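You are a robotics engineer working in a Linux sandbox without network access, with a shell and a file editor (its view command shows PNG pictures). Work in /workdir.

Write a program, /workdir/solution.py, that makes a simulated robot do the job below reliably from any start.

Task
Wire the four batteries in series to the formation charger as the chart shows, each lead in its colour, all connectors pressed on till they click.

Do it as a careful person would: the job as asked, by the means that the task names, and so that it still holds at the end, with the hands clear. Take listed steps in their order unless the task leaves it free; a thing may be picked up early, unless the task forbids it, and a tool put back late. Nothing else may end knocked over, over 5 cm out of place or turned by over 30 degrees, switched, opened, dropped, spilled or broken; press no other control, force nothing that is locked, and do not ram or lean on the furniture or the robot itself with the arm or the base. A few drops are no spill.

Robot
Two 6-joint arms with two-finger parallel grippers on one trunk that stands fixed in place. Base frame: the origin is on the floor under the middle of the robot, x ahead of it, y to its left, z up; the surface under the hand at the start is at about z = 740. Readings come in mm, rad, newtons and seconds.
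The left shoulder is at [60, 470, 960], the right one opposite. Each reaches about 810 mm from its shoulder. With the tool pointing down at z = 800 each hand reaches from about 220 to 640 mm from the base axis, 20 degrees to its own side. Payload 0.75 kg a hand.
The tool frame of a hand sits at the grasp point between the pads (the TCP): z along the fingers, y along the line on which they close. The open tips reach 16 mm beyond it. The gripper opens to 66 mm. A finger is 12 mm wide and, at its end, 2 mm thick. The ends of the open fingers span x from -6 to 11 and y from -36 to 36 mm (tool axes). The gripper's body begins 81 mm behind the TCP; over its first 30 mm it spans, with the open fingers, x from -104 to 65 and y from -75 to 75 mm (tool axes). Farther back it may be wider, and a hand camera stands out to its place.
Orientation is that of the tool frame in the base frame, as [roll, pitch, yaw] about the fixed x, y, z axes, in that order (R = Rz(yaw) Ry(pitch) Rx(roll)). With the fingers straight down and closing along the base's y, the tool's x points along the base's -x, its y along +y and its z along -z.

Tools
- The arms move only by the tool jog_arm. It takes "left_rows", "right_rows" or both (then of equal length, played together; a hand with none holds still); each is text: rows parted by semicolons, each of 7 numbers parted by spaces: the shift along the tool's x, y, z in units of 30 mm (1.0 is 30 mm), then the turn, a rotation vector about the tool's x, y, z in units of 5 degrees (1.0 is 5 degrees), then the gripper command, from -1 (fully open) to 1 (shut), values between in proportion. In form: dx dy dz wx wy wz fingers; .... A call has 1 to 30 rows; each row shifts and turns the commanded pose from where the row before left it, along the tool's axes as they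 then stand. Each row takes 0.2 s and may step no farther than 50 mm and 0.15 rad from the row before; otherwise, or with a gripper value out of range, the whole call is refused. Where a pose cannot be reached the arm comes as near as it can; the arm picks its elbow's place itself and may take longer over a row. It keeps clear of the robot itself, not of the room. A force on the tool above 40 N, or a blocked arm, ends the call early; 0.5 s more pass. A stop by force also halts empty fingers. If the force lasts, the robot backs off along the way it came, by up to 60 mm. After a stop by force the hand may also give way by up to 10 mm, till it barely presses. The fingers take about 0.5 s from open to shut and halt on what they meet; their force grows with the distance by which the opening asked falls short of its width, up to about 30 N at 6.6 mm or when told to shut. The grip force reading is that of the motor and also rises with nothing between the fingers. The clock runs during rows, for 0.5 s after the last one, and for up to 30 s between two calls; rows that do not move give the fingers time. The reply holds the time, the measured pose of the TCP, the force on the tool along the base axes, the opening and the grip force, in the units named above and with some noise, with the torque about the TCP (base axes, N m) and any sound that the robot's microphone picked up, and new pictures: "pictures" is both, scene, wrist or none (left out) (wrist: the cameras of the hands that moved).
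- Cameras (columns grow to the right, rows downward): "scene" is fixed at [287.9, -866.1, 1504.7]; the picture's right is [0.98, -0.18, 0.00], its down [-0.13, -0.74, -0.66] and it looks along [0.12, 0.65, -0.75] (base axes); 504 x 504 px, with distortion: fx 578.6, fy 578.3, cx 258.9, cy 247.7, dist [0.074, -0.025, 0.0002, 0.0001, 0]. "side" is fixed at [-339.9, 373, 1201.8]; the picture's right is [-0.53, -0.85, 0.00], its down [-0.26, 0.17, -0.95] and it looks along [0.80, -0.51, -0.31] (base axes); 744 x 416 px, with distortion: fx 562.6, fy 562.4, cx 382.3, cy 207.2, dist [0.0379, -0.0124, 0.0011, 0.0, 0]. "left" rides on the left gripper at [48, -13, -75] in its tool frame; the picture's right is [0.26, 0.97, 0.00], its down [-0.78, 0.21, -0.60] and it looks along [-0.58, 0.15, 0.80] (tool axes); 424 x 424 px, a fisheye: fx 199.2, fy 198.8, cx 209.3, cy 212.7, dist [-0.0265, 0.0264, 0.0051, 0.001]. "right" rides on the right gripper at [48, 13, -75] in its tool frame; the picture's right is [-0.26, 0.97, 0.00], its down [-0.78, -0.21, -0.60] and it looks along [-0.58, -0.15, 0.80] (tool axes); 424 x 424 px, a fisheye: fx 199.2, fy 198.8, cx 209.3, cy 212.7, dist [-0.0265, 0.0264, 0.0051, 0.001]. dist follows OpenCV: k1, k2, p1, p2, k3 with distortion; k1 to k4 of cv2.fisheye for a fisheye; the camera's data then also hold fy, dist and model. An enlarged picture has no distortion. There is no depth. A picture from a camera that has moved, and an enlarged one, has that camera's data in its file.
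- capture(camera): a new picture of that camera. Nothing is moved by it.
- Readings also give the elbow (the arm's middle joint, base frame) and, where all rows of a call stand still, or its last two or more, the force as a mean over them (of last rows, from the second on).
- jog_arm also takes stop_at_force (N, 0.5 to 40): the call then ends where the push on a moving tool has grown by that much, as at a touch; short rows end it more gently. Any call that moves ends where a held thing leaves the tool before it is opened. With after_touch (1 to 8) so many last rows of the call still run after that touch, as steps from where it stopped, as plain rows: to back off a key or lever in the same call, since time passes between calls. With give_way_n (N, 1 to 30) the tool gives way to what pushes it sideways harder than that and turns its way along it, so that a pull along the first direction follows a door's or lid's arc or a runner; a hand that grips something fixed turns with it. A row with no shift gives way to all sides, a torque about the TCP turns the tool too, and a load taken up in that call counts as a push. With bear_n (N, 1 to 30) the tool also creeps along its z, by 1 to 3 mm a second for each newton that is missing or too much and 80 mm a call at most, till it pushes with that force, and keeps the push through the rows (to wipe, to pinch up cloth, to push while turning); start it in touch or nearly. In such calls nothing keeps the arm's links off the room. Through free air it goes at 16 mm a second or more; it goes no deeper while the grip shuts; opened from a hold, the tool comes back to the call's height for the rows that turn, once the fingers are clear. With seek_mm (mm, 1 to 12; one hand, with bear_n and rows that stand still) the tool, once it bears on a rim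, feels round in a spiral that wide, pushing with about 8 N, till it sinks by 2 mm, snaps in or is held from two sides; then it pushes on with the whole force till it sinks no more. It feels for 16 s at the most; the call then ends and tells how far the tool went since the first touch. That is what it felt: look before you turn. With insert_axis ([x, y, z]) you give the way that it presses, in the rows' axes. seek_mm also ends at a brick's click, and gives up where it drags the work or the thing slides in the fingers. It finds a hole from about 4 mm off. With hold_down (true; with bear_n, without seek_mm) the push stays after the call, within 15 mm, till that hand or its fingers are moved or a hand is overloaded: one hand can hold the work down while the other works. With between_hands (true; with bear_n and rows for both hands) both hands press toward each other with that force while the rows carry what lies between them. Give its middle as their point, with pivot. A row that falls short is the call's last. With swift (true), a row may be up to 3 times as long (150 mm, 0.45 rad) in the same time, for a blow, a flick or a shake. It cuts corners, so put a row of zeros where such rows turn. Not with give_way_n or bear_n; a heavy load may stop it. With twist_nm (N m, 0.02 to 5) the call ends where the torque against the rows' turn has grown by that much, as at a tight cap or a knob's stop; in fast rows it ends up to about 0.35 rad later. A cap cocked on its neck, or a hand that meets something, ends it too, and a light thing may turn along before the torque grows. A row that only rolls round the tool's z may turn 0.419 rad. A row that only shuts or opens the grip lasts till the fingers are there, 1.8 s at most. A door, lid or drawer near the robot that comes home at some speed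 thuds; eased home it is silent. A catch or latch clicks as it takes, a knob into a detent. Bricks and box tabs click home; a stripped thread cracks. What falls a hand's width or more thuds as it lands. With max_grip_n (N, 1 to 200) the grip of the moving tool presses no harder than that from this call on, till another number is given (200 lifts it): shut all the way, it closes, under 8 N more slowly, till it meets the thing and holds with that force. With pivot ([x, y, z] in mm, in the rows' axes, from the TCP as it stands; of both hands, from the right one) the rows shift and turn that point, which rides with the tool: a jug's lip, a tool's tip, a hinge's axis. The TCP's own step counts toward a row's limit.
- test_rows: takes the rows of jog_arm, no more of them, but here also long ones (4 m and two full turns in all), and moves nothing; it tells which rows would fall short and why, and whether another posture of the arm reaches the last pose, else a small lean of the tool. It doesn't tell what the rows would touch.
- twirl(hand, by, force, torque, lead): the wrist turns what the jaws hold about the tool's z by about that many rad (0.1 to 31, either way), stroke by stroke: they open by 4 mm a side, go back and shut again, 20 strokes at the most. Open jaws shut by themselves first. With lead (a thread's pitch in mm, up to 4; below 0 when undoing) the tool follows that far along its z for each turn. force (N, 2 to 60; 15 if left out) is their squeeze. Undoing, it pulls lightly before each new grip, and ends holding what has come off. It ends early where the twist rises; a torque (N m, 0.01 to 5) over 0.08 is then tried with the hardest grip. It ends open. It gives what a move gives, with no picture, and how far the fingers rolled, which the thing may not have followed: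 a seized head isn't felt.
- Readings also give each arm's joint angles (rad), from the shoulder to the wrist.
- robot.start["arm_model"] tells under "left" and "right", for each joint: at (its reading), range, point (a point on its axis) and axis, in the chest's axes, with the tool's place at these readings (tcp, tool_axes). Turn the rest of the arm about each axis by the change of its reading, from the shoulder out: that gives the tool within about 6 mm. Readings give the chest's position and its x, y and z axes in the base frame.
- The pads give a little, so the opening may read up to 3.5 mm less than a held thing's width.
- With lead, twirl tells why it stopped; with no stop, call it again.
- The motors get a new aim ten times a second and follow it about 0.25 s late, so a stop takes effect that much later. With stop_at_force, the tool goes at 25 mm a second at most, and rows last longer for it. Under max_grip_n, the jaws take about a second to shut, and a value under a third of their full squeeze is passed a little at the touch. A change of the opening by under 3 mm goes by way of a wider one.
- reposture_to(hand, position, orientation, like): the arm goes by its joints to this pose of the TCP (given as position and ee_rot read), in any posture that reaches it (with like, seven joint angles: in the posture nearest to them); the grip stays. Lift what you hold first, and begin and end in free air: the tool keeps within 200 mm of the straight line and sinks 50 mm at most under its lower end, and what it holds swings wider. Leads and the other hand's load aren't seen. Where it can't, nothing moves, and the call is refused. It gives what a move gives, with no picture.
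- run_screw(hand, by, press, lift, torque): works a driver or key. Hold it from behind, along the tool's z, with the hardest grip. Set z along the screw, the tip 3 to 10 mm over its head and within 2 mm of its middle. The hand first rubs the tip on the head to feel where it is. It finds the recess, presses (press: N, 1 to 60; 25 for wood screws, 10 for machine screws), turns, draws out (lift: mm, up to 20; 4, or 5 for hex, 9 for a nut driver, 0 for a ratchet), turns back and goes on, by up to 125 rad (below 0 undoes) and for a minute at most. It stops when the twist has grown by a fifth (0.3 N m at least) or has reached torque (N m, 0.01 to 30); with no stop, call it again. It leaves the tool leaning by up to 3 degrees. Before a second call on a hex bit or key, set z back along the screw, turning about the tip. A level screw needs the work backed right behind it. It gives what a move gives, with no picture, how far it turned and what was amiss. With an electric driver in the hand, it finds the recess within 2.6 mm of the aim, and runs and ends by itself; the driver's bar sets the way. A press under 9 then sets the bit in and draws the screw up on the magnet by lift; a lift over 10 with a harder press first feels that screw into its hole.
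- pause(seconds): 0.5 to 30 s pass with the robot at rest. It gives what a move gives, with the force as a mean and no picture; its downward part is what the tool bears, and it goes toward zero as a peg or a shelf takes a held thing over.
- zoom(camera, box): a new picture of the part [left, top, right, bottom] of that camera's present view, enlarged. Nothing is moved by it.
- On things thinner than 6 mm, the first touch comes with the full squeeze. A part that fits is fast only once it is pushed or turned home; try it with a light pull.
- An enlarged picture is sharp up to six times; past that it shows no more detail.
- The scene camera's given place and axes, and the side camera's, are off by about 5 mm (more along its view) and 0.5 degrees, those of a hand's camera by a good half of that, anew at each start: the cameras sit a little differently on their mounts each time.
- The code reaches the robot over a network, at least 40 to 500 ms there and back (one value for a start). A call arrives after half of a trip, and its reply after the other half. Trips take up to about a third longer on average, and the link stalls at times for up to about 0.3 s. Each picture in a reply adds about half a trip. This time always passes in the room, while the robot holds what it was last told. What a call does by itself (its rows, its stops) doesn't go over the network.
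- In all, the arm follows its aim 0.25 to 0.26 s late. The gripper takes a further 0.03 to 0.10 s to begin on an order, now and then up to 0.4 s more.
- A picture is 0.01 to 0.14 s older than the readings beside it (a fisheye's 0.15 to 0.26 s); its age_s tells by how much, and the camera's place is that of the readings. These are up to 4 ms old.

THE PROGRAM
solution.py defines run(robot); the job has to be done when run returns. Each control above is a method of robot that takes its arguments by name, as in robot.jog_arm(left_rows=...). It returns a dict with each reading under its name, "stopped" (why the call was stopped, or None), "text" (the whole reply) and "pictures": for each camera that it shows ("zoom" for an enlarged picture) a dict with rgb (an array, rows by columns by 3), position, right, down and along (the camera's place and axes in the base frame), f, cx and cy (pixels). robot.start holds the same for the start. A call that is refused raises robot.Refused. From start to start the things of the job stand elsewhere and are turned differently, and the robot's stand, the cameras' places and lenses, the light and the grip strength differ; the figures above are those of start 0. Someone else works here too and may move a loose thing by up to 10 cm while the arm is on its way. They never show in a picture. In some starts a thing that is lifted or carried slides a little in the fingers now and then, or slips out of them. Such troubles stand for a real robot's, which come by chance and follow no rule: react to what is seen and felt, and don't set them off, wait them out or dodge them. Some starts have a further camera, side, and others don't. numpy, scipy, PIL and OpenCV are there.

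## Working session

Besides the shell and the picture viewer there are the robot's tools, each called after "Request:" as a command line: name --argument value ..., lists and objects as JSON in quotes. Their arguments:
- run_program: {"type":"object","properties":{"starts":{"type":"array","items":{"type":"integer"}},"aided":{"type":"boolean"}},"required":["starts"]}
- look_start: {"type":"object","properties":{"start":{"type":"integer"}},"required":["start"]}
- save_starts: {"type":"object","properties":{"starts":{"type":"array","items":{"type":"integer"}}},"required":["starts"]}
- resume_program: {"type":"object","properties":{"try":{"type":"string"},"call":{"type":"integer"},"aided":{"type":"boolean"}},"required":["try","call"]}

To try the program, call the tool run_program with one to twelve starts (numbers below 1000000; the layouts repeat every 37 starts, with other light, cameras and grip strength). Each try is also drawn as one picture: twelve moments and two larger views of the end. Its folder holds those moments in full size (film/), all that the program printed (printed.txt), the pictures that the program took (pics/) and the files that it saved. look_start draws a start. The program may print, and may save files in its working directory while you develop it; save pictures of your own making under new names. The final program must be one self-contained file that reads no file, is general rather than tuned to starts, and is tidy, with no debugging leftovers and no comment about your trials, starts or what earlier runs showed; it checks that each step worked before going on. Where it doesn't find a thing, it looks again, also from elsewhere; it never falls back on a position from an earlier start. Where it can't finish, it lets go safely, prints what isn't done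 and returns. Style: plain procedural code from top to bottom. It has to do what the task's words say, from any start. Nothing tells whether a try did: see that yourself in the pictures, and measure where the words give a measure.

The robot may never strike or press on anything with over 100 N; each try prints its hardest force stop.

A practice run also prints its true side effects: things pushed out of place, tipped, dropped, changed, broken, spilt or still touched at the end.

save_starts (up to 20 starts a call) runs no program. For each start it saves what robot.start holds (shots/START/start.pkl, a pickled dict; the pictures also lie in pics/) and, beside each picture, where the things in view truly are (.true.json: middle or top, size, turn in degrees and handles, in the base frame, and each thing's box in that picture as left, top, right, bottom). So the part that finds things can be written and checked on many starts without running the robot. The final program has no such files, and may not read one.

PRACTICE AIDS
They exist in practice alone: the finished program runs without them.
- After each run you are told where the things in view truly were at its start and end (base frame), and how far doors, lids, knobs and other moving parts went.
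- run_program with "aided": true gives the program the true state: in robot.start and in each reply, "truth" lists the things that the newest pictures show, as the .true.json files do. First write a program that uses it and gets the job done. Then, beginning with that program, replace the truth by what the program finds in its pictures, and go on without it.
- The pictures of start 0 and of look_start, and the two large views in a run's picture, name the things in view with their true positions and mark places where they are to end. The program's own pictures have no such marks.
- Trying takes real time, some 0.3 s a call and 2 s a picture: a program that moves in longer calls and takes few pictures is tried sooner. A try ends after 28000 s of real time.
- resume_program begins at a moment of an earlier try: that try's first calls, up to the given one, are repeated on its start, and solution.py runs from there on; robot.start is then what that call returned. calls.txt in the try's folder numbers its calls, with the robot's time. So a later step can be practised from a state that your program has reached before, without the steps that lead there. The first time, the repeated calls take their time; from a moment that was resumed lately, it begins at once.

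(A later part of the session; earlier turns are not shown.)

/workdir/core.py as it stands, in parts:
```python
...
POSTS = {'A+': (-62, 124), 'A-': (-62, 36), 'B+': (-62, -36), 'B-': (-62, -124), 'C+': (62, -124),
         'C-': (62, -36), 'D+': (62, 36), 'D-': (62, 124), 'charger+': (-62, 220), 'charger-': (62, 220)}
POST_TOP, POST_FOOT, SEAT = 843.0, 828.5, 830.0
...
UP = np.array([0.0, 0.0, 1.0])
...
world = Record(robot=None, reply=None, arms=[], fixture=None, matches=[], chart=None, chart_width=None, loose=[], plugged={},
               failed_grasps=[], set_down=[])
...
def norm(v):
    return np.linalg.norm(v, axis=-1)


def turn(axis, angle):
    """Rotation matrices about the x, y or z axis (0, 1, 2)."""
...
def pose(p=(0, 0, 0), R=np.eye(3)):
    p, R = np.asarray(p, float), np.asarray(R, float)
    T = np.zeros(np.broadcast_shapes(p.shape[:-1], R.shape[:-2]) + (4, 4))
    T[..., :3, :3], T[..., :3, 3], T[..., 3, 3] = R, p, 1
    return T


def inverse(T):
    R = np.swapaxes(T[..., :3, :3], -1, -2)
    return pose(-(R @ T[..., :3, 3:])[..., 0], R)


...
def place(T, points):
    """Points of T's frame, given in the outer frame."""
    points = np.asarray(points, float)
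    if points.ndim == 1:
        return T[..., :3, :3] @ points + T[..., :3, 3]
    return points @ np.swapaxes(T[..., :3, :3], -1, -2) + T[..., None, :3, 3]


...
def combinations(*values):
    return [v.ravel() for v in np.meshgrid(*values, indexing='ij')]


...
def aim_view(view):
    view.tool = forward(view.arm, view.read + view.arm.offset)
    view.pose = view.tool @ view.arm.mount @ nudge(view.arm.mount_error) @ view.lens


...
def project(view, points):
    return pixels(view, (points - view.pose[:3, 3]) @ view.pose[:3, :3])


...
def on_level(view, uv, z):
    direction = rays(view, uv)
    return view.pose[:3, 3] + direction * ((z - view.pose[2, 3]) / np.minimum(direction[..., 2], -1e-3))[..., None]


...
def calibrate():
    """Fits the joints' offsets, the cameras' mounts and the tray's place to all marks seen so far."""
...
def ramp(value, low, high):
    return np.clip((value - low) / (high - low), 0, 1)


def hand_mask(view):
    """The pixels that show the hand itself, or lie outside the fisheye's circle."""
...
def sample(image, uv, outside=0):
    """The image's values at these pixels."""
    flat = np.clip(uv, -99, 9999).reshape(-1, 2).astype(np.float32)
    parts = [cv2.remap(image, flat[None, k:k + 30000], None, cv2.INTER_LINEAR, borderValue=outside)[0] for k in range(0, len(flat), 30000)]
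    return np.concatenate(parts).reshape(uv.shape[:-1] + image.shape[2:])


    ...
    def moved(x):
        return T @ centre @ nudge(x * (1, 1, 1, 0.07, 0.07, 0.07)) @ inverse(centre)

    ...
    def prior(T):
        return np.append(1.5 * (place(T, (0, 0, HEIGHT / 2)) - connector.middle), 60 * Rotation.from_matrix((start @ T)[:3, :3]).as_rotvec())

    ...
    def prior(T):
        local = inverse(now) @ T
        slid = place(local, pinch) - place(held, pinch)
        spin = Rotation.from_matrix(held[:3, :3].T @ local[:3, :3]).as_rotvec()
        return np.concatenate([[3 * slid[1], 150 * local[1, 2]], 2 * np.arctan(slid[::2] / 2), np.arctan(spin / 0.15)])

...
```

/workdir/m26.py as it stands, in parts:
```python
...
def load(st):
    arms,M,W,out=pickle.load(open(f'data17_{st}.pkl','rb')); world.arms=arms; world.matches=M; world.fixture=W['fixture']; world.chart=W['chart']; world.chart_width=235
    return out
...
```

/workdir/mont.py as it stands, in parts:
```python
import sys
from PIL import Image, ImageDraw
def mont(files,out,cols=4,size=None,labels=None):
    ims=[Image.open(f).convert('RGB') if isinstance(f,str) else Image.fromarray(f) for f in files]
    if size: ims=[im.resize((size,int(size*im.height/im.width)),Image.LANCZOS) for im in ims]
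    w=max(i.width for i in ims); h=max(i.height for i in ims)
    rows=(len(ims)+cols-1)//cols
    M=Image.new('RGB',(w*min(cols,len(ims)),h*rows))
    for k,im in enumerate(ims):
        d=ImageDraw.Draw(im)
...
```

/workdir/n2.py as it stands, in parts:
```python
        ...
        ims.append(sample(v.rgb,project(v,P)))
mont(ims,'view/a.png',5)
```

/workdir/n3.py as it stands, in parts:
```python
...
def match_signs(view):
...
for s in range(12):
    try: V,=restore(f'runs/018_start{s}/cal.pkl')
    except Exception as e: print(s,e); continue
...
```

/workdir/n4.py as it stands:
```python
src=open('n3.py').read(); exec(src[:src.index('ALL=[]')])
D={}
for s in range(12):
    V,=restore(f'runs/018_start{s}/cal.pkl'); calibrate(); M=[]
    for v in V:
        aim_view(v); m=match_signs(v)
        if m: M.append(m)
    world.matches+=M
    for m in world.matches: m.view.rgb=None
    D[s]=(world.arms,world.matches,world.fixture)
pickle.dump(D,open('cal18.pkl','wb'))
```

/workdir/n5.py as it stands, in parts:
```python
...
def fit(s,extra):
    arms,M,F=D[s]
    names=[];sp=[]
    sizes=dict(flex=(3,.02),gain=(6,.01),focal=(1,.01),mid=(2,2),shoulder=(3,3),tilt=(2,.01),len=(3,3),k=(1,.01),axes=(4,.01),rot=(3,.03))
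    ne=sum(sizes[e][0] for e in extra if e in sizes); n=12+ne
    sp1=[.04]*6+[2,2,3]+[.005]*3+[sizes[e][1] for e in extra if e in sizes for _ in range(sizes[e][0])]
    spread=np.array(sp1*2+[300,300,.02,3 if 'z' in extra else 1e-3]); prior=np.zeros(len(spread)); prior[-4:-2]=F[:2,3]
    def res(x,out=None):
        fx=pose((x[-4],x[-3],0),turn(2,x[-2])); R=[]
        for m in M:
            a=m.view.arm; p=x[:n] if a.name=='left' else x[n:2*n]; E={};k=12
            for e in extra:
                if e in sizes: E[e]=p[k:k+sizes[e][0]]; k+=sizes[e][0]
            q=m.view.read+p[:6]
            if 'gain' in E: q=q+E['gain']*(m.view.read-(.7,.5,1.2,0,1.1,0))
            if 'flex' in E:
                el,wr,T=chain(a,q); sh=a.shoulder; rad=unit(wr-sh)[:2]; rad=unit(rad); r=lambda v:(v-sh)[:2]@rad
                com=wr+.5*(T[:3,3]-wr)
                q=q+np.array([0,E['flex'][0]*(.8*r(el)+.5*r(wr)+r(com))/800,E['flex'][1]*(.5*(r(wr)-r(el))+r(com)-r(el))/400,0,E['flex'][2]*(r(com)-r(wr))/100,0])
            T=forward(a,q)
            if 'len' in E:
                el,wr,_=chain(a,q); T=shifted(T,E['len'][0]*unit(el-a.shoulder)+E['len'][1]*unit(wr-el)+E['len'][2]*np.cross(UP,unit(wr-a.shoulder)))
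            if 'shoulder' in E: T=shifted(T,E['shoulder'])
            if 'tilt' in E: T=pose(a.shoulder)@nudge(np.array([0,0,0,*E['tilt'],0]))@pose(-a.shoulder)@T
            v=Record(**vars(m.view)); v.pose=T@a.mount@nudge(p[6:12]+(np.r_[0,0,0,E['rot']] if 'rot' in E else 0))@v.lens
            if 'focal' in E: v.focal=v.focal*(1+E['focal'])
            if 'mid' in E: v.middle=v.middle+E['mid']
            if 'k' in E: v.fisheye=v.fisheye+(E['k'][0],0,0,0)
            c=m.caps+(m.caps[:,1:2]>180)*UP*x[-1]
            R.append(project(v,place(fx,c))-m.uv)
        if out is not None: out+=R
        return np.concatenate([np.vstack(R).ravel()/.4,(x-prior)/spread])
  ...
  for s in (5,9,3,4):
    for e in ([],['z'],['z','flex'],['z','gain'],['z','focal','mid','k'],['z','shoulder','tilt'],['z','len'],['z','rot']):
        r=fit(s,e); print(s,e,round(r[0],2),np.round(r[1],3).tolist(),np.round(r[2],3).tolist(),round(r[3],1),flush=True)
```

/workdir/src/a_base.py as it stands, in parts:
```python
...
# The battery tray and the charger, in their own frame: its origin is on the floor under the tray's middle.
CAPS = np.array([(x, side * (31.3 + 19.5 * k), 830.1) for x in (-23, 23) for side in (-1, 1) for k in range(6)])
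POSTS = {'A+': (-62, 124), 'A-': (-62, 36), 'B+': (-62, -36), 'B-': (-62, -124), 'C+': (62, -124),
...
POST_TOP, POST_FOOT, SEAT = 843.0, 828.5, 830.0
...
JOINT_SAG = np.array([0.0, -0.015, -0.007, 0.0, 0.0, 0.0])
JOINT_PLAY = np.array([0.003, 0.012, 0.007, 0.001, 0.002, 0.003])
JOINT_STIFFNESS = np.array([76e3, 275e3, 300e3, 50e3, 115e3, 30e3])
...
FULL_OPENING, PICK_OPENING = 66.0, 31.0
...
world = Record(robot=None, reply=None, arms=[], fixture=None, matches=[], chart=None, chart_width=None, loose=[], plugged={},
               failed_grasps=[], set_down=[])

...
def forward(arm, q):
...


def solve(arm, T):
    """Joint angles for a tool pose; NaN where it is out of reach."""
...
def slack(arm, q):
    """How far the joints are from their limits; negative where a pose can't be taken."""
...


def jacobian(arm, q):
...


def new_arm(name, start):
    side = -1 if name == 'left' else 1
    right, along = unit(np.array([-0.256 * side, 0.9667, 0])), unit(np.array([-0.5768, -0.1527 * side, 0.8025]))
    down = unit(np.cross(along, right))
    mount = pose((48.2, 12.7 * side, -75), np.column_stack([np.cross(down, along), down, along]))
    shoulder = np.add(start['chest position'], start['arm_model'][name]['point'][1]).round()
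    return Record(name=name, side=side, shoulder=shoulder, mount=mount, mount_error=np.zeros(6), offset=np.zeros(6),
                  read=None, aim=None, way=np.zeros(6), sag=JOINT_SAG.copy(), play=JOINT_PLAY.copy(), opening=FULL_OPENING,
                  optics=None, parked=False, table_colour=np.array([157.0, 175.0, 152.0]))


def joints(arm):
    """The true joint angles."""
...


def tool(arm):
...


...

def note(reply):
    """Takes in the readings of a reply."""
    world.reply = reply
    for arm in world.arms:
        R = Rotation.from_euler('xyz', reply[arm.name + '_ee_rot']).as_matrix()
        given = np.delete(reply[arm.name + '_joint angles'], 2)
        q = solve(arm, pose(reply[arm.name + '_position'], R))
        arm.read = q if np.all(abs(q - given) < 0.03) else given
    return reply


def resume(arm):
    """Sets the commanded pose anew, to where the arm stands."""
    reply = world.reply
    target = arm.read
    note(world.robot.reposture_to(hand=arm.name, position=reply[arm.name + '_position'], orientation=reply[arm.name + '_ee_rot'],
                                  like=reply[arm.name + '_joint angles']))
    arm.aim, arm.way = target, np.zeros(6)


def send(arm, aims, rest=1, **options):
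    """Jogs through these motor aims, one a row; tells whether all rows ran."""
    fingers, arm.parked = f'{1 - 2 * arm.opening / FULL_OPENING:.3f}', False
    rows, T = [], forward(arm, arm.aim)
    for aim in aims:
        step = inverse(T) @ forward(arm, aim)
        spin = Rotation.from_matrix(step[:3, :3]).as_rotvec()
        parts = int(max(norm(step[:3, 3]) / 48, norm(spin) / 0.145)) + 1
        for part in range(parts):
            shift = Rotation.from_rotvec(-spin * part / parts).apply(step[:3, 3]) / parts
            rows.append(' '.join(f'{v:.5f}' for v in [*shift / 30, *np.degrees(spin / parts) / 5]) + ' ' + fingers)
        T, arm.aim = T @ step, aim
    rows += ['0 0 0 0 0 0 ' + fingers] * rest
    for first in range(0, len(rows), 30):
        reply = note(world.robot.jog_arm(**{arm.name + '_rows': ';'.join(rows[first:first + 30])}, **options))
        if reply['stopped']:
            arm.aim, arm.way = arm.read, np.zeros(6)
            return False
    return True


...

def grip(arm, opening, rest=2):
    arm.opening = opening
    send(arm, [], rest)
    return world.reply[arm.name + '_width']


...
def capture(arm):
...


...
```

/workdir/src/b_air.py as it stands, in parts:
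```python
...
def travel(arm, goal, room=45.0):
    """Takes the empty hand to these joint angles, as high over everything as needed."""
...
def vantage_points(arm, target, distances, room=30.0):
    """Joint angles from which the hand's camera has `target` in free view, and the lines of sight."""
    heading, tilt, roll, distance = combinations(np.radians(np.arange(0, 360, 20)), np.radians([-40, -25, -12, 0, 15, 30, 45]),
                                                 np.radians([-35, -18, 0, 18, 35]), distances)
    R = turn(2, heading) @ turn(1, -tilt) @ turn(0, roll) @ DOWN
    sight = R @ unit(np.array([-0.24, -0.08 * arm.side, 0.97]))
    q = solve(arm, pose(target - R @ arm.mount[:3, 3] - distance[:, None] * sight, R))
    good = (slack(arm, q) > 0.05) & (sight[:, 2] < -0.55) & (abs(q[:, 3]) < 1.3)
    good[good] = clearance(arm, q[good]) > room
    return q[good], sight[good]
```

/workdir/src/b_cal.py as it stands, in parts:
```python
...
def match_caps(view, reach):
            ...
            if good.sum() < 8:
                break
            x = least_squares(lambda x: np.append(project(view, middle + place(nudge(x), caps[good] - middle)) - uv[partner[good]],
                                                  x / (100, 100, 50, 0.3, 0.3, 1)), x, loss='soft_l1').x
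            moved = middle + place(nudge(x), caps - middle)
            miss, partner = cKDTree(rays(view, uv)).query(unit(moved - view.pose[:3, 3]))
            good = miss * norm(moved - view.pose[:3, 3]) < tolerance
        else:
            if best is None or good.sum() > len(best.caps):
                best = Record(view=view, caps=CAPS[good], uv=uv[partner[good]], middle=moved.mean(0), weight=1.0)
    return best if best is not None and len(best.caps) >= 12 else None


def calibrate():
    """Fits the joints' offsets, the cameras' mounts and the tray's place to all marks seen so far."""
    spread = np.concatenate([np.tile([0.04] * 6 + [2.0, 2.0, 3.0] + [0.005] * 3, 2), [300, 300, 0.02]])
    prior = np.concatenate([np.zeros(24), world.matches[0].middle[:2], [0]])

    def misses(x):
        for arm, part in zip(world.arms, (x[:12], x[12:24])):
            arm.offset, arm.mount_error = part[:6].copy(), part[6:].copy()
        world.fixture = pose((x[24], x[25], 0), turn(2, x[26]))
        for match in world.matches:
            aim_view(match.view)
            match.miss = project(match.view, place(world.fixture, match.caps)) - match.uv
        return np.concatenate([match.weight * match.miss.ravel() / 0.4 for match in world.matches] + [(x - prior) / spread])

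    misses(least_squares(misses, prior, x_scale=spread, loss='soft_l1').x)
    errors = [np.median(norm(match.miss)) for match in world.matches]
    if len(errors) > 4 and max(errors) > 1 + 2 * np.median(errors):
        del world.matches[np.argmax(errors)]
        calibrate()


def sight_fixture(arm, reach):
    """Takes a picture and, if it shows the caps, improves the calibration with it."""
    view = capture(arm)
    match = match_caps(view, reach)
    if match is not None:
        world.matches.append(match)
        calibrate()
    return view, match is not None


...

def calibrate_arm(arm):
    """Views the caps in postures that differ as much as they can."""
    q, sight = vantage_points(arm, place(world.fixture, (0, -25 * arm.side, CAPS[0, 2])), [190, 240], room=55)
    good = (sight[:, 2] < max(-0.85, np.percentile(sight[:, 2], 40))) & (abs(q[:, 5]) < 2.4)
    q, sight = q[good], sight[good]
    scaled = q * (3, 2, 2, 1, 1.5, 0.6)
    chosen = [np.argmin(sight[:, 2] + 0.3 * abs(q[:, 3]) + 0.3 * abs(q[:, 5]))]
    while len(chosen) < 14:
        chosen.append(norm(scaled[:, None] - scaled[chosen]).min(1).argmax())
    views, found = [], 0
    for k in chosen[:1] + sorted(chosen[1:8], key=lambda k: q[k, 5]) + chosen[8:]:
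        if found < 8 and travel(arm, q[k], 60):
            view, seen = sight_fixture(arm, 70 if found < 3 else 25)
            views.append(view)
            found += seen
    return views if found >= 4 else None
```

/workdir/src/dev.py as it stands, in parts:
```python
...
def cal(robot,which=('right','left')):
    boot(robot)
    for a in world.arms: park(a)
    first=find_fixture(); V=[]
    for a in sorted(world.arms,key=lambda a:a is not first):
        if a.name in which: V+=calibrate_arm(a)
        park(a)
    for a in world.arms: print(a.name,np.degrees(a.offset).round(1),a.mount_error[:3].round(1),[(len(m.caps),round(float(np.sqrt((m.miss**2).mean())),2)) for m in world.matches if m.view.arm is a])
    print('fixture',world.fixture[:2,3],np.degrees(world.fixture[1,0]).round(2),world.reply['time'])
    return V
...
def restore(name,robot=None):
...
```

```bash
cd /workdir && python3 - <<'E'
import json
for s in (2,3,4,5,9):
    L=json.load(open(f'shots/{s}/pics/000_scene.true.json'))['things']
    print(s,[(t['name'],t['centre'],t.get('size')) for t in L if 'lead' not in t['name'] and 'connector' not in t['name']][:6])
E
python3 - <<'E'
s=open('/workdir/n4.py').read()
s=s.replace("    world.matches+=M\n","    world.matches+=M\n    last={}\n    for v in V:\n        w=np.sign(v.read-last.get(v.arm.name,v.read)); last[v.arm.name]=v.read\n        for m in world.matches:\n            if np.all(m.view.read==v.read): m.way=w\n")
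open('/workdir/n4.py','w').write(s)
s=open('/workdir/n5.py').read()
s=s.replace("sizes=dict(","sizes=dict(back=(6,.005),sin=(12,.01),quad=(6,.01),").replace("            if 'gain' in E","            if 'back' in E: q=q+E['back']*getattr(m,'way',0)\n            if 'sin' in E: q=q+E['sin'][:6]*np.sin(2*q)+E['sin'][6:]*np.cos(2*q)\n            if 'quad' in E: q=q+E['quad']*(m.view.read-(.7,.5,1.2,0,1.1,0))**2\n            if 'gain' in E")
s=s.replace("([],['z'],['z','flex'],['z','gain'],['z','focal','mid','k'],['z','shoulder','tilt'],['z','len'],['z','rot'])","(['z'],['z','back'],['z','sin'],['z','gain','quad'],['z','back','flex'])").replace("np.round(r[1],3)","np.round(r[1]*1e3,1)").replace("np.round(r[2],3)","np.round(r[2]*1e3,1)")
open('/workdir/n5.py','w').write(s)
E
cd /workdir; python3 n4.py; OMP_NUM_THREADS=1 python3 n5.py
```

```text
2 [('knurled thumb nut', [350.0, -640.0, 750.0], [29.0, 29.0, 21.0])]
3 []
4 []
5 []
9 []
5 ['z'] 0.81 [] [] 0.7
5 ['z', 'back'] 0.72 [-0.2, 0.5, 1.1, -0.4, 0.6, -2.7] [2.7, 1.4, 4.1, 4.4, 2.6, 1.5] 0.8
5 ['z', 'sin'] 0.57 [-0.7, 10.2, 0.4, 0.4, -1.3, -2.0, -0.6, 3.2, 3.2, 2.7, -0.2, 3.5] [6.3, -6.7, -7.5, 4.1, -4.2, -2.7, -1.9, -8.1, -5.4, -3.6, -0.6, 9.9] 1.8
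5 ['z', 'gain', 'quad'] 0.56 [4.1, 3.7, -7.0, 0.7, -1.0, 1.1, -2.6, -22.2, 5.9, -4.3, -0.4, -0.6] [10.1, 6.3, 19.0, 15.3, 1.7, 0.8, 3.5, 11.6, -4.2, -7.2, 3.6, -1.0] 2.1
5 ['z', 'back', 'flex'] 0.64 [-0.2, -0.2, 0.6, -0.6, 0.5, -2.4, 9.8, -4.2, 4.5] [2.3, 0.3, 2.2, 3.2, 1.5, 1.0, -4.4, -39.7, 15.0] 1.8
9 ['z'] 0.74 [] [] 3.6
9 ['z', 'back'] 0.69 [0.7, -1.6, -3.0, 1.6, -1.7, 0.0] [1.1, 4.1, 3.7, 2.5, 2.4, -1.8] 3.1
9 ['z', 'sin'] 0.67 [3.5, -8.5, 4.7, 0.5, 1.9, 1.6, -3.8, -0.2, 0.0, -2.0, 3.2, 3.0] [-2.0, -1.0, 3.0, 1.7, 1.7, -1.8, 0.5, 2.7, 4.6, 0.5, -2.0, 1.3] 2.8
9 ['z', 'gain', 'quad'] 0.68 [10.6, -8.0, -5.7, -0.3, -6.2, 0.2, -9.6, 9.8, -4.7, 3.1, -3.2, -0.1] [-1.1, -3.6, -7.3, 2.8, 1.7, 0.2, 0.3, -2.5, 6.7, 0.1, -3.8, -0.1] 3.0
9 ['z', 'back', 'flex'] 0.67 [0.3, -0.9, -2.2, 0.2, -1.5, 0.1, -4.9, 24.3, 2.8] [0.6, 5.8, 3.8, 1.8, 2.0, -1.8, -9.3, 4.2, -2.6] 3.1
3 ['z'] 0.45 [] [] 0.3
3 ['z', 'back'] 0.4 [-0.5, 1.2, 2.2, -0.2, 1.9, -0.1] [0.9, 0.3, 0.2, 0.0, -0.0, 1.2] 0.4
3 ['z', 'sin'] 0.33 [2.0, 5.4, -3.8, -0.1, 3.4, -1.0, 0.5, 1.5, 1.7, 1.0, -2.7, 2.5] [4.4, 9.9, -3.0, -0.3, 2.5, -0.9, -5.5, 3.8, 5.7, -2.6, -3.6, 1.4] -0.1
3 ['z', 'gain', 'quad'] 0.33 [-2.3, -4.5, -1.7, 1.1, -4.6, 0.5, -6.6, -1.7, 3.4, 0.2, -7.3, -0.9] [5.2, -0.7, -4.8, 2.2, 1.0, 0.3, -6.1, -8.0, 5.3, 3.1, -3.6, -0.5] -0.3
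3 ['z', 'back', 'flex'] 0.39 [-0.6, 0.7, 2.2, -0.2, 2.8, -0.3, 2.3, -5.6, 7.1] [0.6, -1.2, 0.2, 0.1, 1.4, 1.1, 8.2, -11.8, 5.6] 0.3
4 ['z'] 0.42 [] [] 2.8
4 ['z', 'back'] 0.36 [0.1, -0.9, -1.7, -0.3, -0.4, 2.0] [-0.1, 1.1, 2.0, 0.0, 2.5, -1.3] 3.0
4 ['z', 'sin'] 0.31 [2.2, 0.4, -0.1, 1.4, -3.2, -2.4, -0.5, -0.4, 0.9, -0.1, -0.1, -4.4] [3.5, 4.5, -4.1, 1.2, -0.0, 0.0, -0.7, -0.8, -0.2, -0.9, -0.0, 4.8] 3.1
4 ['z', 'gain', 'quad'] 0.32 [1.3, -3.9, -4.9, -1.3, 0.0, 1.0, -5.4, 1.4, 2.8, 0.5, 4.5, 0.1] [-0.8, 0.6, -0.2, -1.4, -0.9, -0.2, -1.1, -5.3, 6.1, -0.3, 0.3, -1.6] 3.0
4 ['z', 'back', 'flex'] 0.34 [0.0, -0.8, -1.1, -0.3, 0.7, 2.0, -0.7, 4.0, 9.1] [0.1, 0.5, 1.2, 0.4, 2.0, -1.7, -0.1, -20.2, 7.3] 2.9
```

```bash
cd /workdir && cat > n6.py <<'E'
src=open('n3.py').read(); exec(src[:src.index('ALL=[]')])
from mont import mont
IM=[]
def match_posts(view):
    across=np.arange(-13,13.1,.25); patch=np.column_stack(combinations(across,across,[0]))
    r=norm(patch).reshape(len(across),-1)[24:-24,24:-24]
    disc=ramp(r,5.0,4.4); ring=ramp(r,7,6.5)-disc; kernel=(disc/disc.sum()-.5*ring/ring.sum()).astype(np.float32)
    marks,uv=[],[]; hand=hand_mask(view)
    for x,y in POSTS.values():
        points=place(world.fixture,patch+(x,y,POST_TOP)); way=points.mean(0)-view.pose[:3,3]; at=project(view,points)
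        if way[2]>-0.6*norm(way) or norm(way)>270 or sample(hand,at,255).mean()>20: continue
        rgb=sample(view.rgb,at).reshape(len(across),-1,3)
        score=cv2.matchTemplate(rgb.min(2).astype(np.float32),kernel,cv2.TM_CCORR)
        best=np.unravel_index(score.argmax(),score.shape); off=(np.array(best)-24)/4
        if abs(off).max()<5.5 and score.max()>50:
            marks.append((x,y,POST_TOP)); uv.append(project(view,place(world.fixture,np.array([x+off[0],y+off[1],POST_TOP]))))
            im=np.ascontiguousarray(rgb); cv2.circle(im,(int(best[1])+28,int(best[0])+28),20,(0,255,0),1); IM.append((im,f'{s} {score.max():.0f}'))
    return Record(view=view,caps=np.array(marks),uv=np.array(uv),weight=1.0) if marks else None
D={}
for s in range(12):
    V,=restore(f'runs/018_start{s}/cal.pkl'); calibrate(); M=[];P=[]
    for v in V:
        aim_view(v); m=match_signs(v); p=match_posts(v)
        if m: M.append(m)
        if p: P.append(p)
    for m in world.matches+M+P: m.view.rgb=None
    D[s]=(world.arms,world.matches,M,P,world.fixture)
pickle.dump(D,open('cal18p.pkl','wb')); print(len(IM))
S=IM[::max(1,len(IM)//120)][:128]; mont([i for i,_ in S],'view/a.png',16,None,[l for _,l in S])
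E
python3 n6.py
```

```text
1098
```

View /workdir/view/a.png

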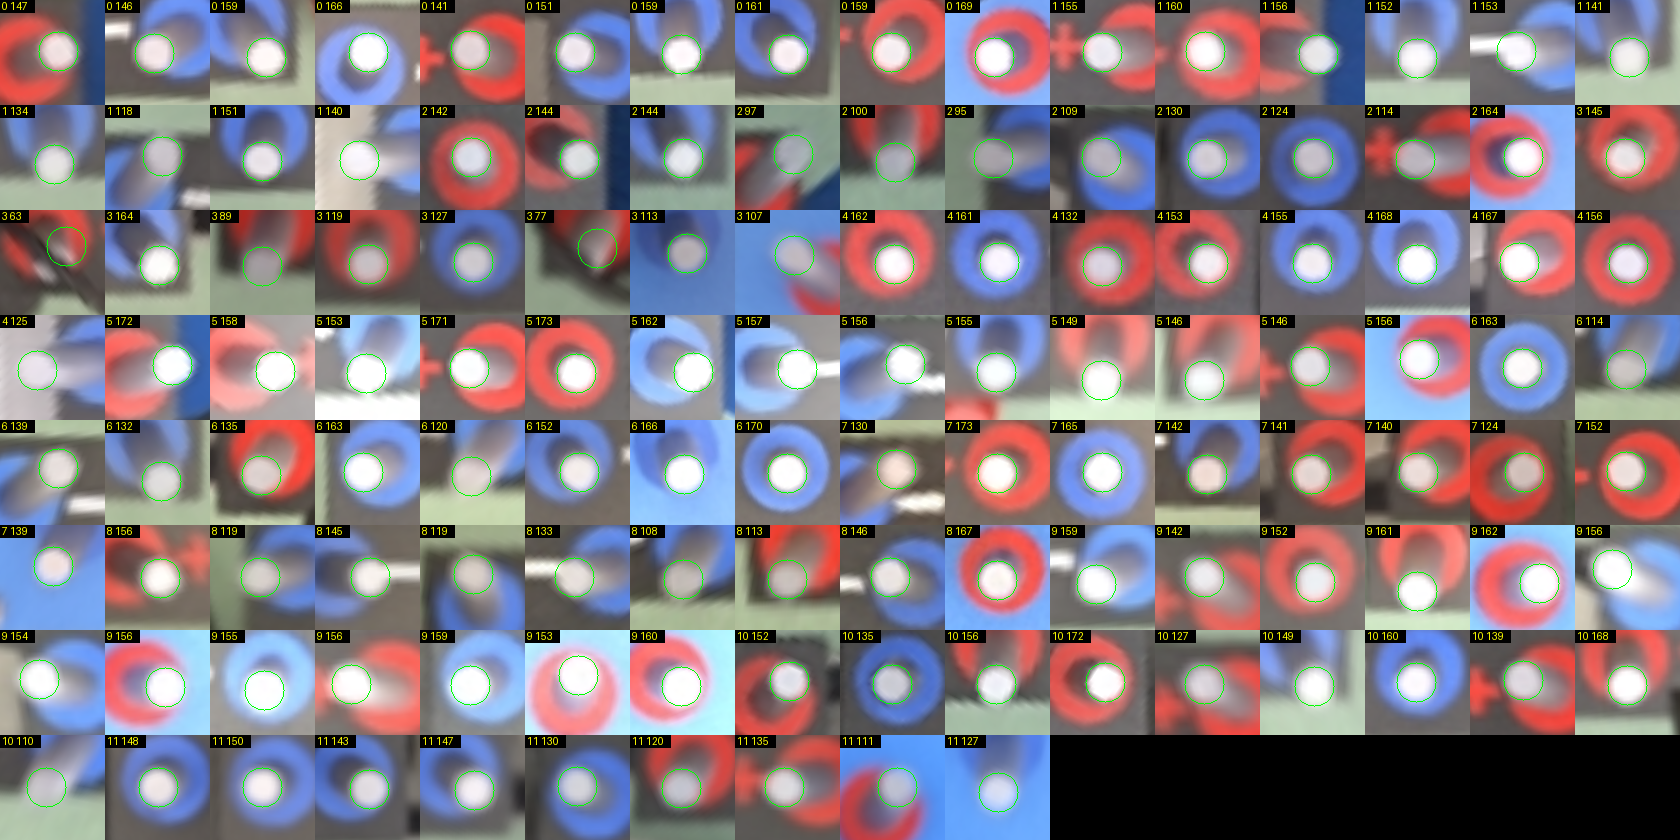

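```bash
cd /workdir && cat > n7.py <<'E'
exec(open('core.py').read()); exec(open('src/dev.py').read())
D=pickle.load(open('cal18p.pkl','rb')); ALL=[]
for s in D:
    arms,C,M,P,F=D[s]
    spread=np.array(([.04]*6+[2,2,3]+[.005]*3)*2+[300,300,.02,3,3,.03]); prior=np.zeros(len(spread)); prior[24:26]=F[:2,3]
    def res(x):
        fx=pose((x[24],x[25],0),turn(2,x[26])); R=[]
        for a,p in zip(arms,(x[:12],x[12:24])): a.offset,a.mount_error=p[:6],p[6:]
        for G,dz,sc,w in((C,x[27],x[29],.6),(M,x[28],0,.3),(P,0,0,1)):
            for m in G:
                aim_view(m.view); m.miss=project(m.view,place(fx,m.caps*(1+sc,1+sc,1)+dz*UP))-m.uv; R.append(w*m.miss.ravel()/.4)
        return np.concatenate(R+[(x-prior)/spread])
    x=least_squares(res,prior,x_scale=spread,method='lm').x; x=least_squares(res,x,x_scale=spread,loss='soft_l1').x; res(x); fx=pose((x[24],x[25],0),turn(2,x[26]))
    print(s,[round(float(np.median(norm(np.vstack([m.miss for m in G])))),2) for G in(C,M,P)],x[24:26],f'yaw {np.degrees(x[26]):.2f} capz {x[27]:.1f} signz {x[28]:.1f} scale {x[29]:.3f}')
    for m in P:
        for c,uv in zip(m.caps,m.uv):
            p=place(inverse(fx),on_level(m.view,uv,c[2])); ALL.append((c[0],c[1],*(p[:2]-c[:2]),*((place(inverse(fx),m.view.pose[:3,3])-c)[:2]/(m.view.pose[2,3]-c[2]))))
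ALL=np.array(ALL)
for k,c in POSTS.items():
    a=ALL[(ALL[:,0]==c[0])&(ALL[:,1]==c[1])]; a=a[norm(a[:,2:4])<3]; n=len(a)
    X=np.zeros((2*n,3)); X[:n,0]=1; X[n:,1]=1; X[:,2]=-np.concatenate([a[:,4],a[:,5]]); y=np.concatenate([a[:,2],a[:,3]])
    x=np.linalg.lstsq(X,y,rcond=None)[0]; print(k,c,n,x,np.std(X@x-y).round(2))
E
OMP_NUM_THREADS=1 python3 n7.py
```

```text
0 [0.27, 0.44, 0.3] [ 429.64 -144.28] yaw 0.62 capz -0.9 signz -0.5 scale -0.000
1 [0.32, 0.37, 0.28] [469.38   1.9 ] yaw -0.05 capz -1.3 signz 0.1 scale -0.000
2 [0.27, 0.36, 0.31] [ 426.49 -150.4 ] yaw 0.12 capz -0.5 signz -0.1 scale -0.001
3 [0.33, 0.66, 0.44] [468.62   0.15] yaw 0.16 capz -1.0 signz -0.4 scale -0.001
4 [0.35, 0.43, 0.38] [535.04 -53.46] yaw -0.29 capz -1.3 signz 0.9 scale -0.001
5 [0.82, 0.34, 0.37] [ 468.33 -100.1 ] yaw -0.35 capz -2.3 signz -0.3 scale 0.001
6 [0.24, 0.39, 0.23] [429.53  -1.04] yaw -0.34 capz -1.3 signz -0.1 scale -0.002
7 [0.22, 0.39, 0.25] [ 471.21 -102.59] yaw -0.29 capz -0.6 signz -0.8 scale -0.001
8 [0.22, 0.39, 0.23] [426.31   4.4 ] yaw 0.41 capz -0.6 signz 0.1 scale -0.001
9 [0.82, 0.37, 0.44] [ 425.55 -205.39] yaw -0.15 capz -3.0 signz -0.5 scale -0.004
10 [0.27, 0.54, 0.35] [473.81 -93.97] yaw 1.03 capz -0.9 signz -0.4 scale -0.001
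11 [0.22, 0.35, 0.23] [522.91 -97.23] yaw 0.14 capz -0.4 signz -0.5 scale -0.001
A+ (-62, 124) 77 [0.01 0.08 0.19] 0.37
A- (-62, 36) 189 [0.12 0.03 0.25] 0.34
B+ (-62, -36) 174 [0.11 0.1  0.13] 0.36
B- (-62, -124) 56 [ 0.07  0.04 -0.01] 0.4
C+ (62, -124) 48 [ 0.25  0.09 -0.32] 0.33
C- (62, -36) 135 [ 0.09  0.13 -0.21] 0.38
D+ (62, 36) 160 [ 0.11  0.09 -0.16] 0.37
D- (62, 124) 104 [ 0.09  0.03 -0.04] 0.38
charger+ (-62, 220) 70 [ 0.06  0.22 -0.11] 0.41
charger- (62, 220) 80 [ 0.1   0.15 -0.21] 0.46
```

```bash
cd /workdir && cp -r src src_v1 && python3 - <<'E'
import re
s=open('src/a_base.py').read()
a=s.index('def note(reply):'); b=s.index('def grip(arm')
new='''def note(reply):
    """Takes in the readings of a reply."""
    world.reply = reply
    world.clicks += 'snap' in str(reply.get('heard'))
    for arm in world.arms:
        R = Rotation.from_euler('xyz', reply[arm.name + '_ee_rot']).as_matrix()
        given = np.delete(reply[arm.name + '_joint angles'], 2)
        q = solve(arm, pose(reply[arm.name + '_position'], R))
        arm.read = q if np.all(abs(q - given) < 0.03) else given
    return reply


def resume(arm):
    """Sets the commanded pose anew, to where the arm stands."""
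    reply = world.reply
    arm.aim, arm.way, arm.lead = arm.read, np.zeros(6), np.zeros(6)
    try:
        note(world.robot.reposture_to(hand=arm.name, position=reply[arm.name + '_position'], orientation=reply[arm.name + '_ee_rot'],
                                      like=reply[arm.name + '_joint angles']))
    except world.robot.Refused:
        arm.aim = arm.read + sag(arm, arm.read)


def send(arm, aims, rest=1):
    """Jogs through these motor aims, one a row; tells whether all rows ran."""
    fingers, arm.parked = f'{1 - 2 * arm.opening / FULL_OPENING:.3f}', False
    rows, T = [], forward(arm, arm.aim)
    for aim in aims:
        step = inverse(T) @ forward(arm, aim)
        spin = Rotation.from_matrix(step[:3, :3]).as_rotvec()
        parts = int(max(norm(step[:3, 3]) / 48, norm(spin) / 0.145)) + 1
        for part in range(parts):
            shift = Rotation.from_rotvec(-spin * part / parts).apply(step[:3, 3]) / parts
            rows.append(' '.join(f'{v:.5f}' for v in [*shift / 30, *np.degrees(spin / parts) / 5]) + ' ' + fingers)
        T, arm.aim = T @ step, aim
    rows += ['0 0 0 0 0 0 ' + fingers] * rest
    for first in range(0, len(rows), 30):
        if note(world.robot.jog_arm(**{arm.name + '_rows': ';'.join(rows[first:first + 30])}))['stopped']:
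            arm.aim, arm.way, arm.lead = arm.read, np.zeros(6), np.zeros(6)
            return False
    return True


def follow(arm, path, speed=35.0, rest=1, force=None):
    """Moves along a path of true joint angles at `speed` mm a row, with the aim ahead by the joints' sag and friction.

    A move in touch with something gives the `force` to bear down with; a move in free air teaches how far ahead to aim.
    """
    path, way = np.vstack([joints(arm), path]), arm.way
    T = forward(arm, path)
    spin = Rotation.from_matrix(np.swapaxes(T[:-1, :3, :3], 1, 2) @ T[1:, :3, :3]).magnitude()
    length = np.maximum(np.maximum(norm(np.diff(T[:, :3, 3], axis=0)) / speed, spin / 0.13), abs(np.diff(path, axis=0)).max(1) / 0.15)
    length = np.concatenate([[0], np.cumsum(length + 1e-9)])
    marks = np.linspace(0, length[-1], int(length[-1]) + 2)
    path = np.column_stack([np.interp(marks, length, column) for column in path.T])
    push = -jacobian(arm, path[-1])[2] * force / JOINT_STIFFNESS if force else 0
    aims = []
    for step, q in zip(np.diff(path, axis=0), path[1:]):
        arm.way = np.where(abs(step) > 0.0003, np.sign(step), arm.way)
        aims.append(q - arm.offset + sag(arm, q) + arm.lead + arm.way * arm.play + push)
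    if not send(arm, aims, rest):
        return False
    if force is None:
        if abs(path[-1] - path[0]).max() < 0.1:
            change = 0.3 * (arm.way * way < 0) * arm.way * np.clip(path[-1] - joints(arm), -0.01, 0.01)
            arm.play = np.clip(arm.play + change, 0.3 * JOINT_PLAY, 2.5 * JOINT_PLAY)
        arm.lead = arm.aim - arm.read - sag(arm, joints(arm)) - arm.way * arm.play
        if abs(arm.lead).max() > 0.06:
            resume(arm)
    return True


def straight(arm, goal):
    """The joint path on which the tool goes straight to the pose `goal`."""
    start = tool(arm)
    spin = Rotation.from_matrix(start[:3, :3].T @ goal[:3, :3]).as_rotvec()
    part = np.linspace(0, 1, int(max(norm(goal[:3, 3] - start[:3, 3]) / 8, norm(spin) / 0.05)) + 2)[1:, None]
    return solve(arm, pose(start[:3, 3] + part * (goal[:3, 3] - start[:3, 3]), start[:3, :3] @ Rotation.from_rotvec(part * spin).as_matrix()))


def glide(arm, goal, speed=12.0, rest=1, force=None):
    path = straight(arm, goal)
    if slack(arm, path).min() < -0.09 or abs(np.diff(np.vstack([joints(arm), path]), axis=0)).max() > 0.5:
        return False
    return follow(arm, path, speed, rest, force)


def creep(arm, goal, point, force=None):
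    """A fine step to `goal`, exact for a point of the tool; the wrist spares the stickier joints a change of direction."""
    q, now, weight = joints(arm), tool(arm), np.array([1, 1, 0.6, 40, 40, 40])
    J = jacobian(arm, q)
    J[:3] += np.cross(J[3:].T, now[:3, :3] @ point).T
    error = weight * np.append(place(goal, point) - place(now, point), Rotation.from_matrix(goal[:3, :3] @ now[:3, :3].T).as_rotvec())
    J = weight[:, None] * J
    steps = [np.linalg.solve((J * free).T @ (J * free) + 30 * np.eye(6), (J * free).T @ error)
             for free in np.column_stack(combinations([1, 0], [1, 0], [1, 0], [1], [1], [1]))]
    costs = [norm(J @ step - error) + 0.35 * norm(J[:3] * arm.play * (step * arm.way < -0.0003)).sum() for step in steps]
    return follow(arm, [q + steps[np.argmin(costs)]], 4.0, 1, force)


def settle(arm, goal, point, tolerance):
    """Corrects what the friction has left of the way to `goal`; tells how far off a point of the tool still is."""
    for tries_left in range(4, -1, -1):
        error = norm((place(tool(arm), point) - place(goal, point)) * (1, 1, 0.5))
        if error < tolerance or not tries_left or not creep(arm, goal, point):
            return error


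'''
s=s[:a]+new+s[b:]
s=s.replace('''def new_arm(name, start):''','''def sag(arm, q):
    """How far the motors' aim has to lead for the arm's weight."""
    return JOINT_SAG


def new_arm(name, start):''')
s=s.replace("sag=JOINT_SAG.copy(), play","lead=np.zeros(6), play")
s=s.replace("failed_grasps=[], set_down=[])","failed_grasps=[], set_down=[], clicks=0)")
s=s.replace("for k in range(6)])","for k in range(6)])").replace("830.1)","829.2)")
open('src/a_base.py','w').write(s)

s=open('src/b_cal.py').read()
s=s.replace("best = Record(view=view, caps=CAPS[good], uv=uv[partner[good]], middle=moved.mean(0), weight=1.0)","best = Record(view=view, marks=CAPS[good], uv=uv[partner[good]], middle=moved.mean(0), caps=True)")
s=s.replace("len(best.caps)","len(best.marks)")
a=s.index('def calibrate():'); b=s.index('def sight_fixture')
s=s[:a]+'''def match_posts(view):
    """Finds the bright tops of the posts near where they are expected."""
    across = np.arange(-13, 13.1, 0.25)
    patch, hand = np.column_stack(combinations(across, across, [POST_TOP])), hand_mask(view)
    radius = norm(patch[:, :2]).reshape(len(across), -1)[24:-24, 24:-24]
    disc, ring = ramp(radius, 5.0, 4.4), ramp(radius, 7.0, 6.5) - ramp(radius, 5.0, 4.4)
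    pattern = (disc / disc.sum() - 0.5 * ring / ring.sum()).astype(np.float32)
    marks, uv = [], []
    for x, y in POSTS.values():
        points = place(world.fixture, patch + (x, y, 0))
        way, at = points.mean(0) - view.pose[:3, 3], project(view, points)
        if way[2] < -0.6 * norm(way) and norm(way) < 270 and sample(hand, at, 255).mean() < 20:
            score = cv2.matchTemplate(sample(view.rgb, at).min(1).reshape(len(across), -1).astype(np.float32), pattern, cv2.TM_CCORR)
            off = (np.array(np.unravel_index(score.argmax(), score.shape)) - 24) / 4
            if abs(off).max() < 5.5 and score.max() > 70:
                marks.append((x, y, POST_TOP))
                uv.append(project(view, place(world.fixture, np.append(off + (x, y), POST_TOP))))
    return Record(view=view, marks=np.array(marks), uv=np.array(uv), caps=False) if marks else None


def calibrate():
    """Fits the joints' offsets, the cameras' mounts, the tray's place and the caps' seeming height to all marks seen so far."""
    spread = np.concatenate([np.tile([0.04] * 6 + [2.0, 2.0, 3.0] + [0.005] * 3, 2), [300, 300, 0.02, 1.5]])
    prior = np.concatenate([np.zeros(24), world.matches[0].middle[:2], [0, 0]])

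    def misses(x):
        for arm, part in zip(world.arms, (x[:12], x[12:24])):
            arm.offset, arm.mount_error = part[:6].copy(), part[6:].copy()
        world.fixture = pose((x[24], x[25], 0), turn(2, x[26]))
        for match in world.matches:
            aim_view(match.view)
            match.miss = project(match.view, place(world.fixture, match.marks + match.caps * x[27] * UP)) - match.uv
        return np.concatenate([match.miss.ravel() / (0.65 if match.caps else 0.4) for match in world.matches] + [(x - prior) / spread])

    rough = least_squares(misses, prior, x_scale=spread, method='lm').x
    misses(least_squares(misses, rough, x_scale=spread, loss='soft_l1', max_nfev=12).x)
    errors = [np.median(norm(match.miss)) * match.caps for match in world.matches]
    if len(errors) > 4 and max(errors) > 1.3 + 2 * np.median(errors):
        del world.matches[np.argmax(errors)]
        calibrate()


'''+s[b:]
a=s.index('def calibrate_arm(arm):')
s=s[:a]+'''def varied_postures(arm, spot, distances, count):
    """Postures that differ as much as they can, from which the hand's camera looks down on a spot of the tray's frame."""
    q, sight = vantage_points(arm, place(world.fixture, (*spot, POST_FOOT)), distances, room=55)
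    good = (sight[:, 2] < max(-0.85, np.percentile(sight[:, 2], 40))) & (abs(q[:, 5]) < 2.4)
    q, sight = q[good], sight[good]
    scaled = q * (3, 2, 2, 1, 1.5, 0.6)
    chosen = [np.argmin(sight[:, 2] + 0.3 * abs(q[:, 3]) + 0.3 * abs(q[:, 5]))]
    while len(chosen) < count:
        chosen.append(norm(scaled[:, None] - scaled[chosen]).min(1).argmax())
    return list(q[chosen])


def calibrate_arm(arm):
    """Calibrates an arm on the caps, then more finely on the posts; gives the pictures, or None if too few show the caps."""
    postures = varied_postures(arm, (0, -25 * arm.side), [190, 240], 14)
    views, found = [], 0
    for q in postures[:1] + sorted(postures[1:7], key=lambda q: q[5]) + postures[7:]:
        if found < 7 and travel(arm, q, 60):
            view, seen = sight_fixture(arm, 70 if found < 3 else 25)
            views.append(view)
            found += seen
    if found < 4:
        return None
    for q in sorted(varied_postures(arm, (0, 190 if arm.name == 'left' else -90), [150, 190], 3), key=lambda q: -q[5]):
        if travel(arm, q, 60):
            views.append(capture(arm))
    for view in views:
        aim_view(view)
    world.matches += filter(None, map(match_posts, views))
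    calibrate()
    return views
'''
open('src/b_cal.py','w').write(s)
s=open('src/b_air.py').read()
s=s.replace("good = (slack(arm, q) > 0.05) & (sight[:, 2] < -0.55) & (abs(q[:, 3]) < 1.3)","good = (slack(arm, q) > 0.08) & (q[:, 4] > 0.45) & (sight[:, 2] < -0.55) & (abs(q[:, 3]) < 1.3)")
open('src/b_air.py','w').write(s)
s=open('src/dev.py').read().replace('len(m.caps)','len(m.marks)'); open('src/dev.py','w').write(s)
E
grep -n "arm.sag\|settle(\|stop_at_force" src/*.py | cut -c1-170; python3 - <<'E'
import pickle
s=pickle.load(open('/workdir/shots/0/start.pkl','rb')); print(s['arm_model']['right']['range'])
E
```

```text
src/a_base.py:284:def settle(arm, goal, point, tolerance):
src/e_act.py:26:        settle(arm, goal @ pose((0, 0, -22)), 0.8)
src/e_act.py:27:        if glide(arm, goal, 6, stop_at_force=14):
src/e_act.py:28:            settle(arm, goal, 0.7)
src/e_act.py:126:    settle(arm, tool_at(POST_TOP + 5), 0.6)
src/e_act.py:128:    settle(arm, tool_at(POST_TOP + 1.5), 0.5)
src/e_act.py:135:        done = send(arm, [q - arm.offset + arm.sag + np.clip(push * 1e3, -1, 1) * 0.5 * arm.play + push], 3)
src/e_act.py:140:    send(arm, [arm.read + arm.sag], 2)
src/e_act.py:190:            glide(arm, goal, 5, stop_at_force=12)
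[[-3.05433, 3.05433], [-1.81514, 1.22173], [0.0, 0.0], [0.03491, 3.10669], [-3.05433, 3.05433], [-1.8326, 2.19911], [-3.05433, 3.05433]]
```

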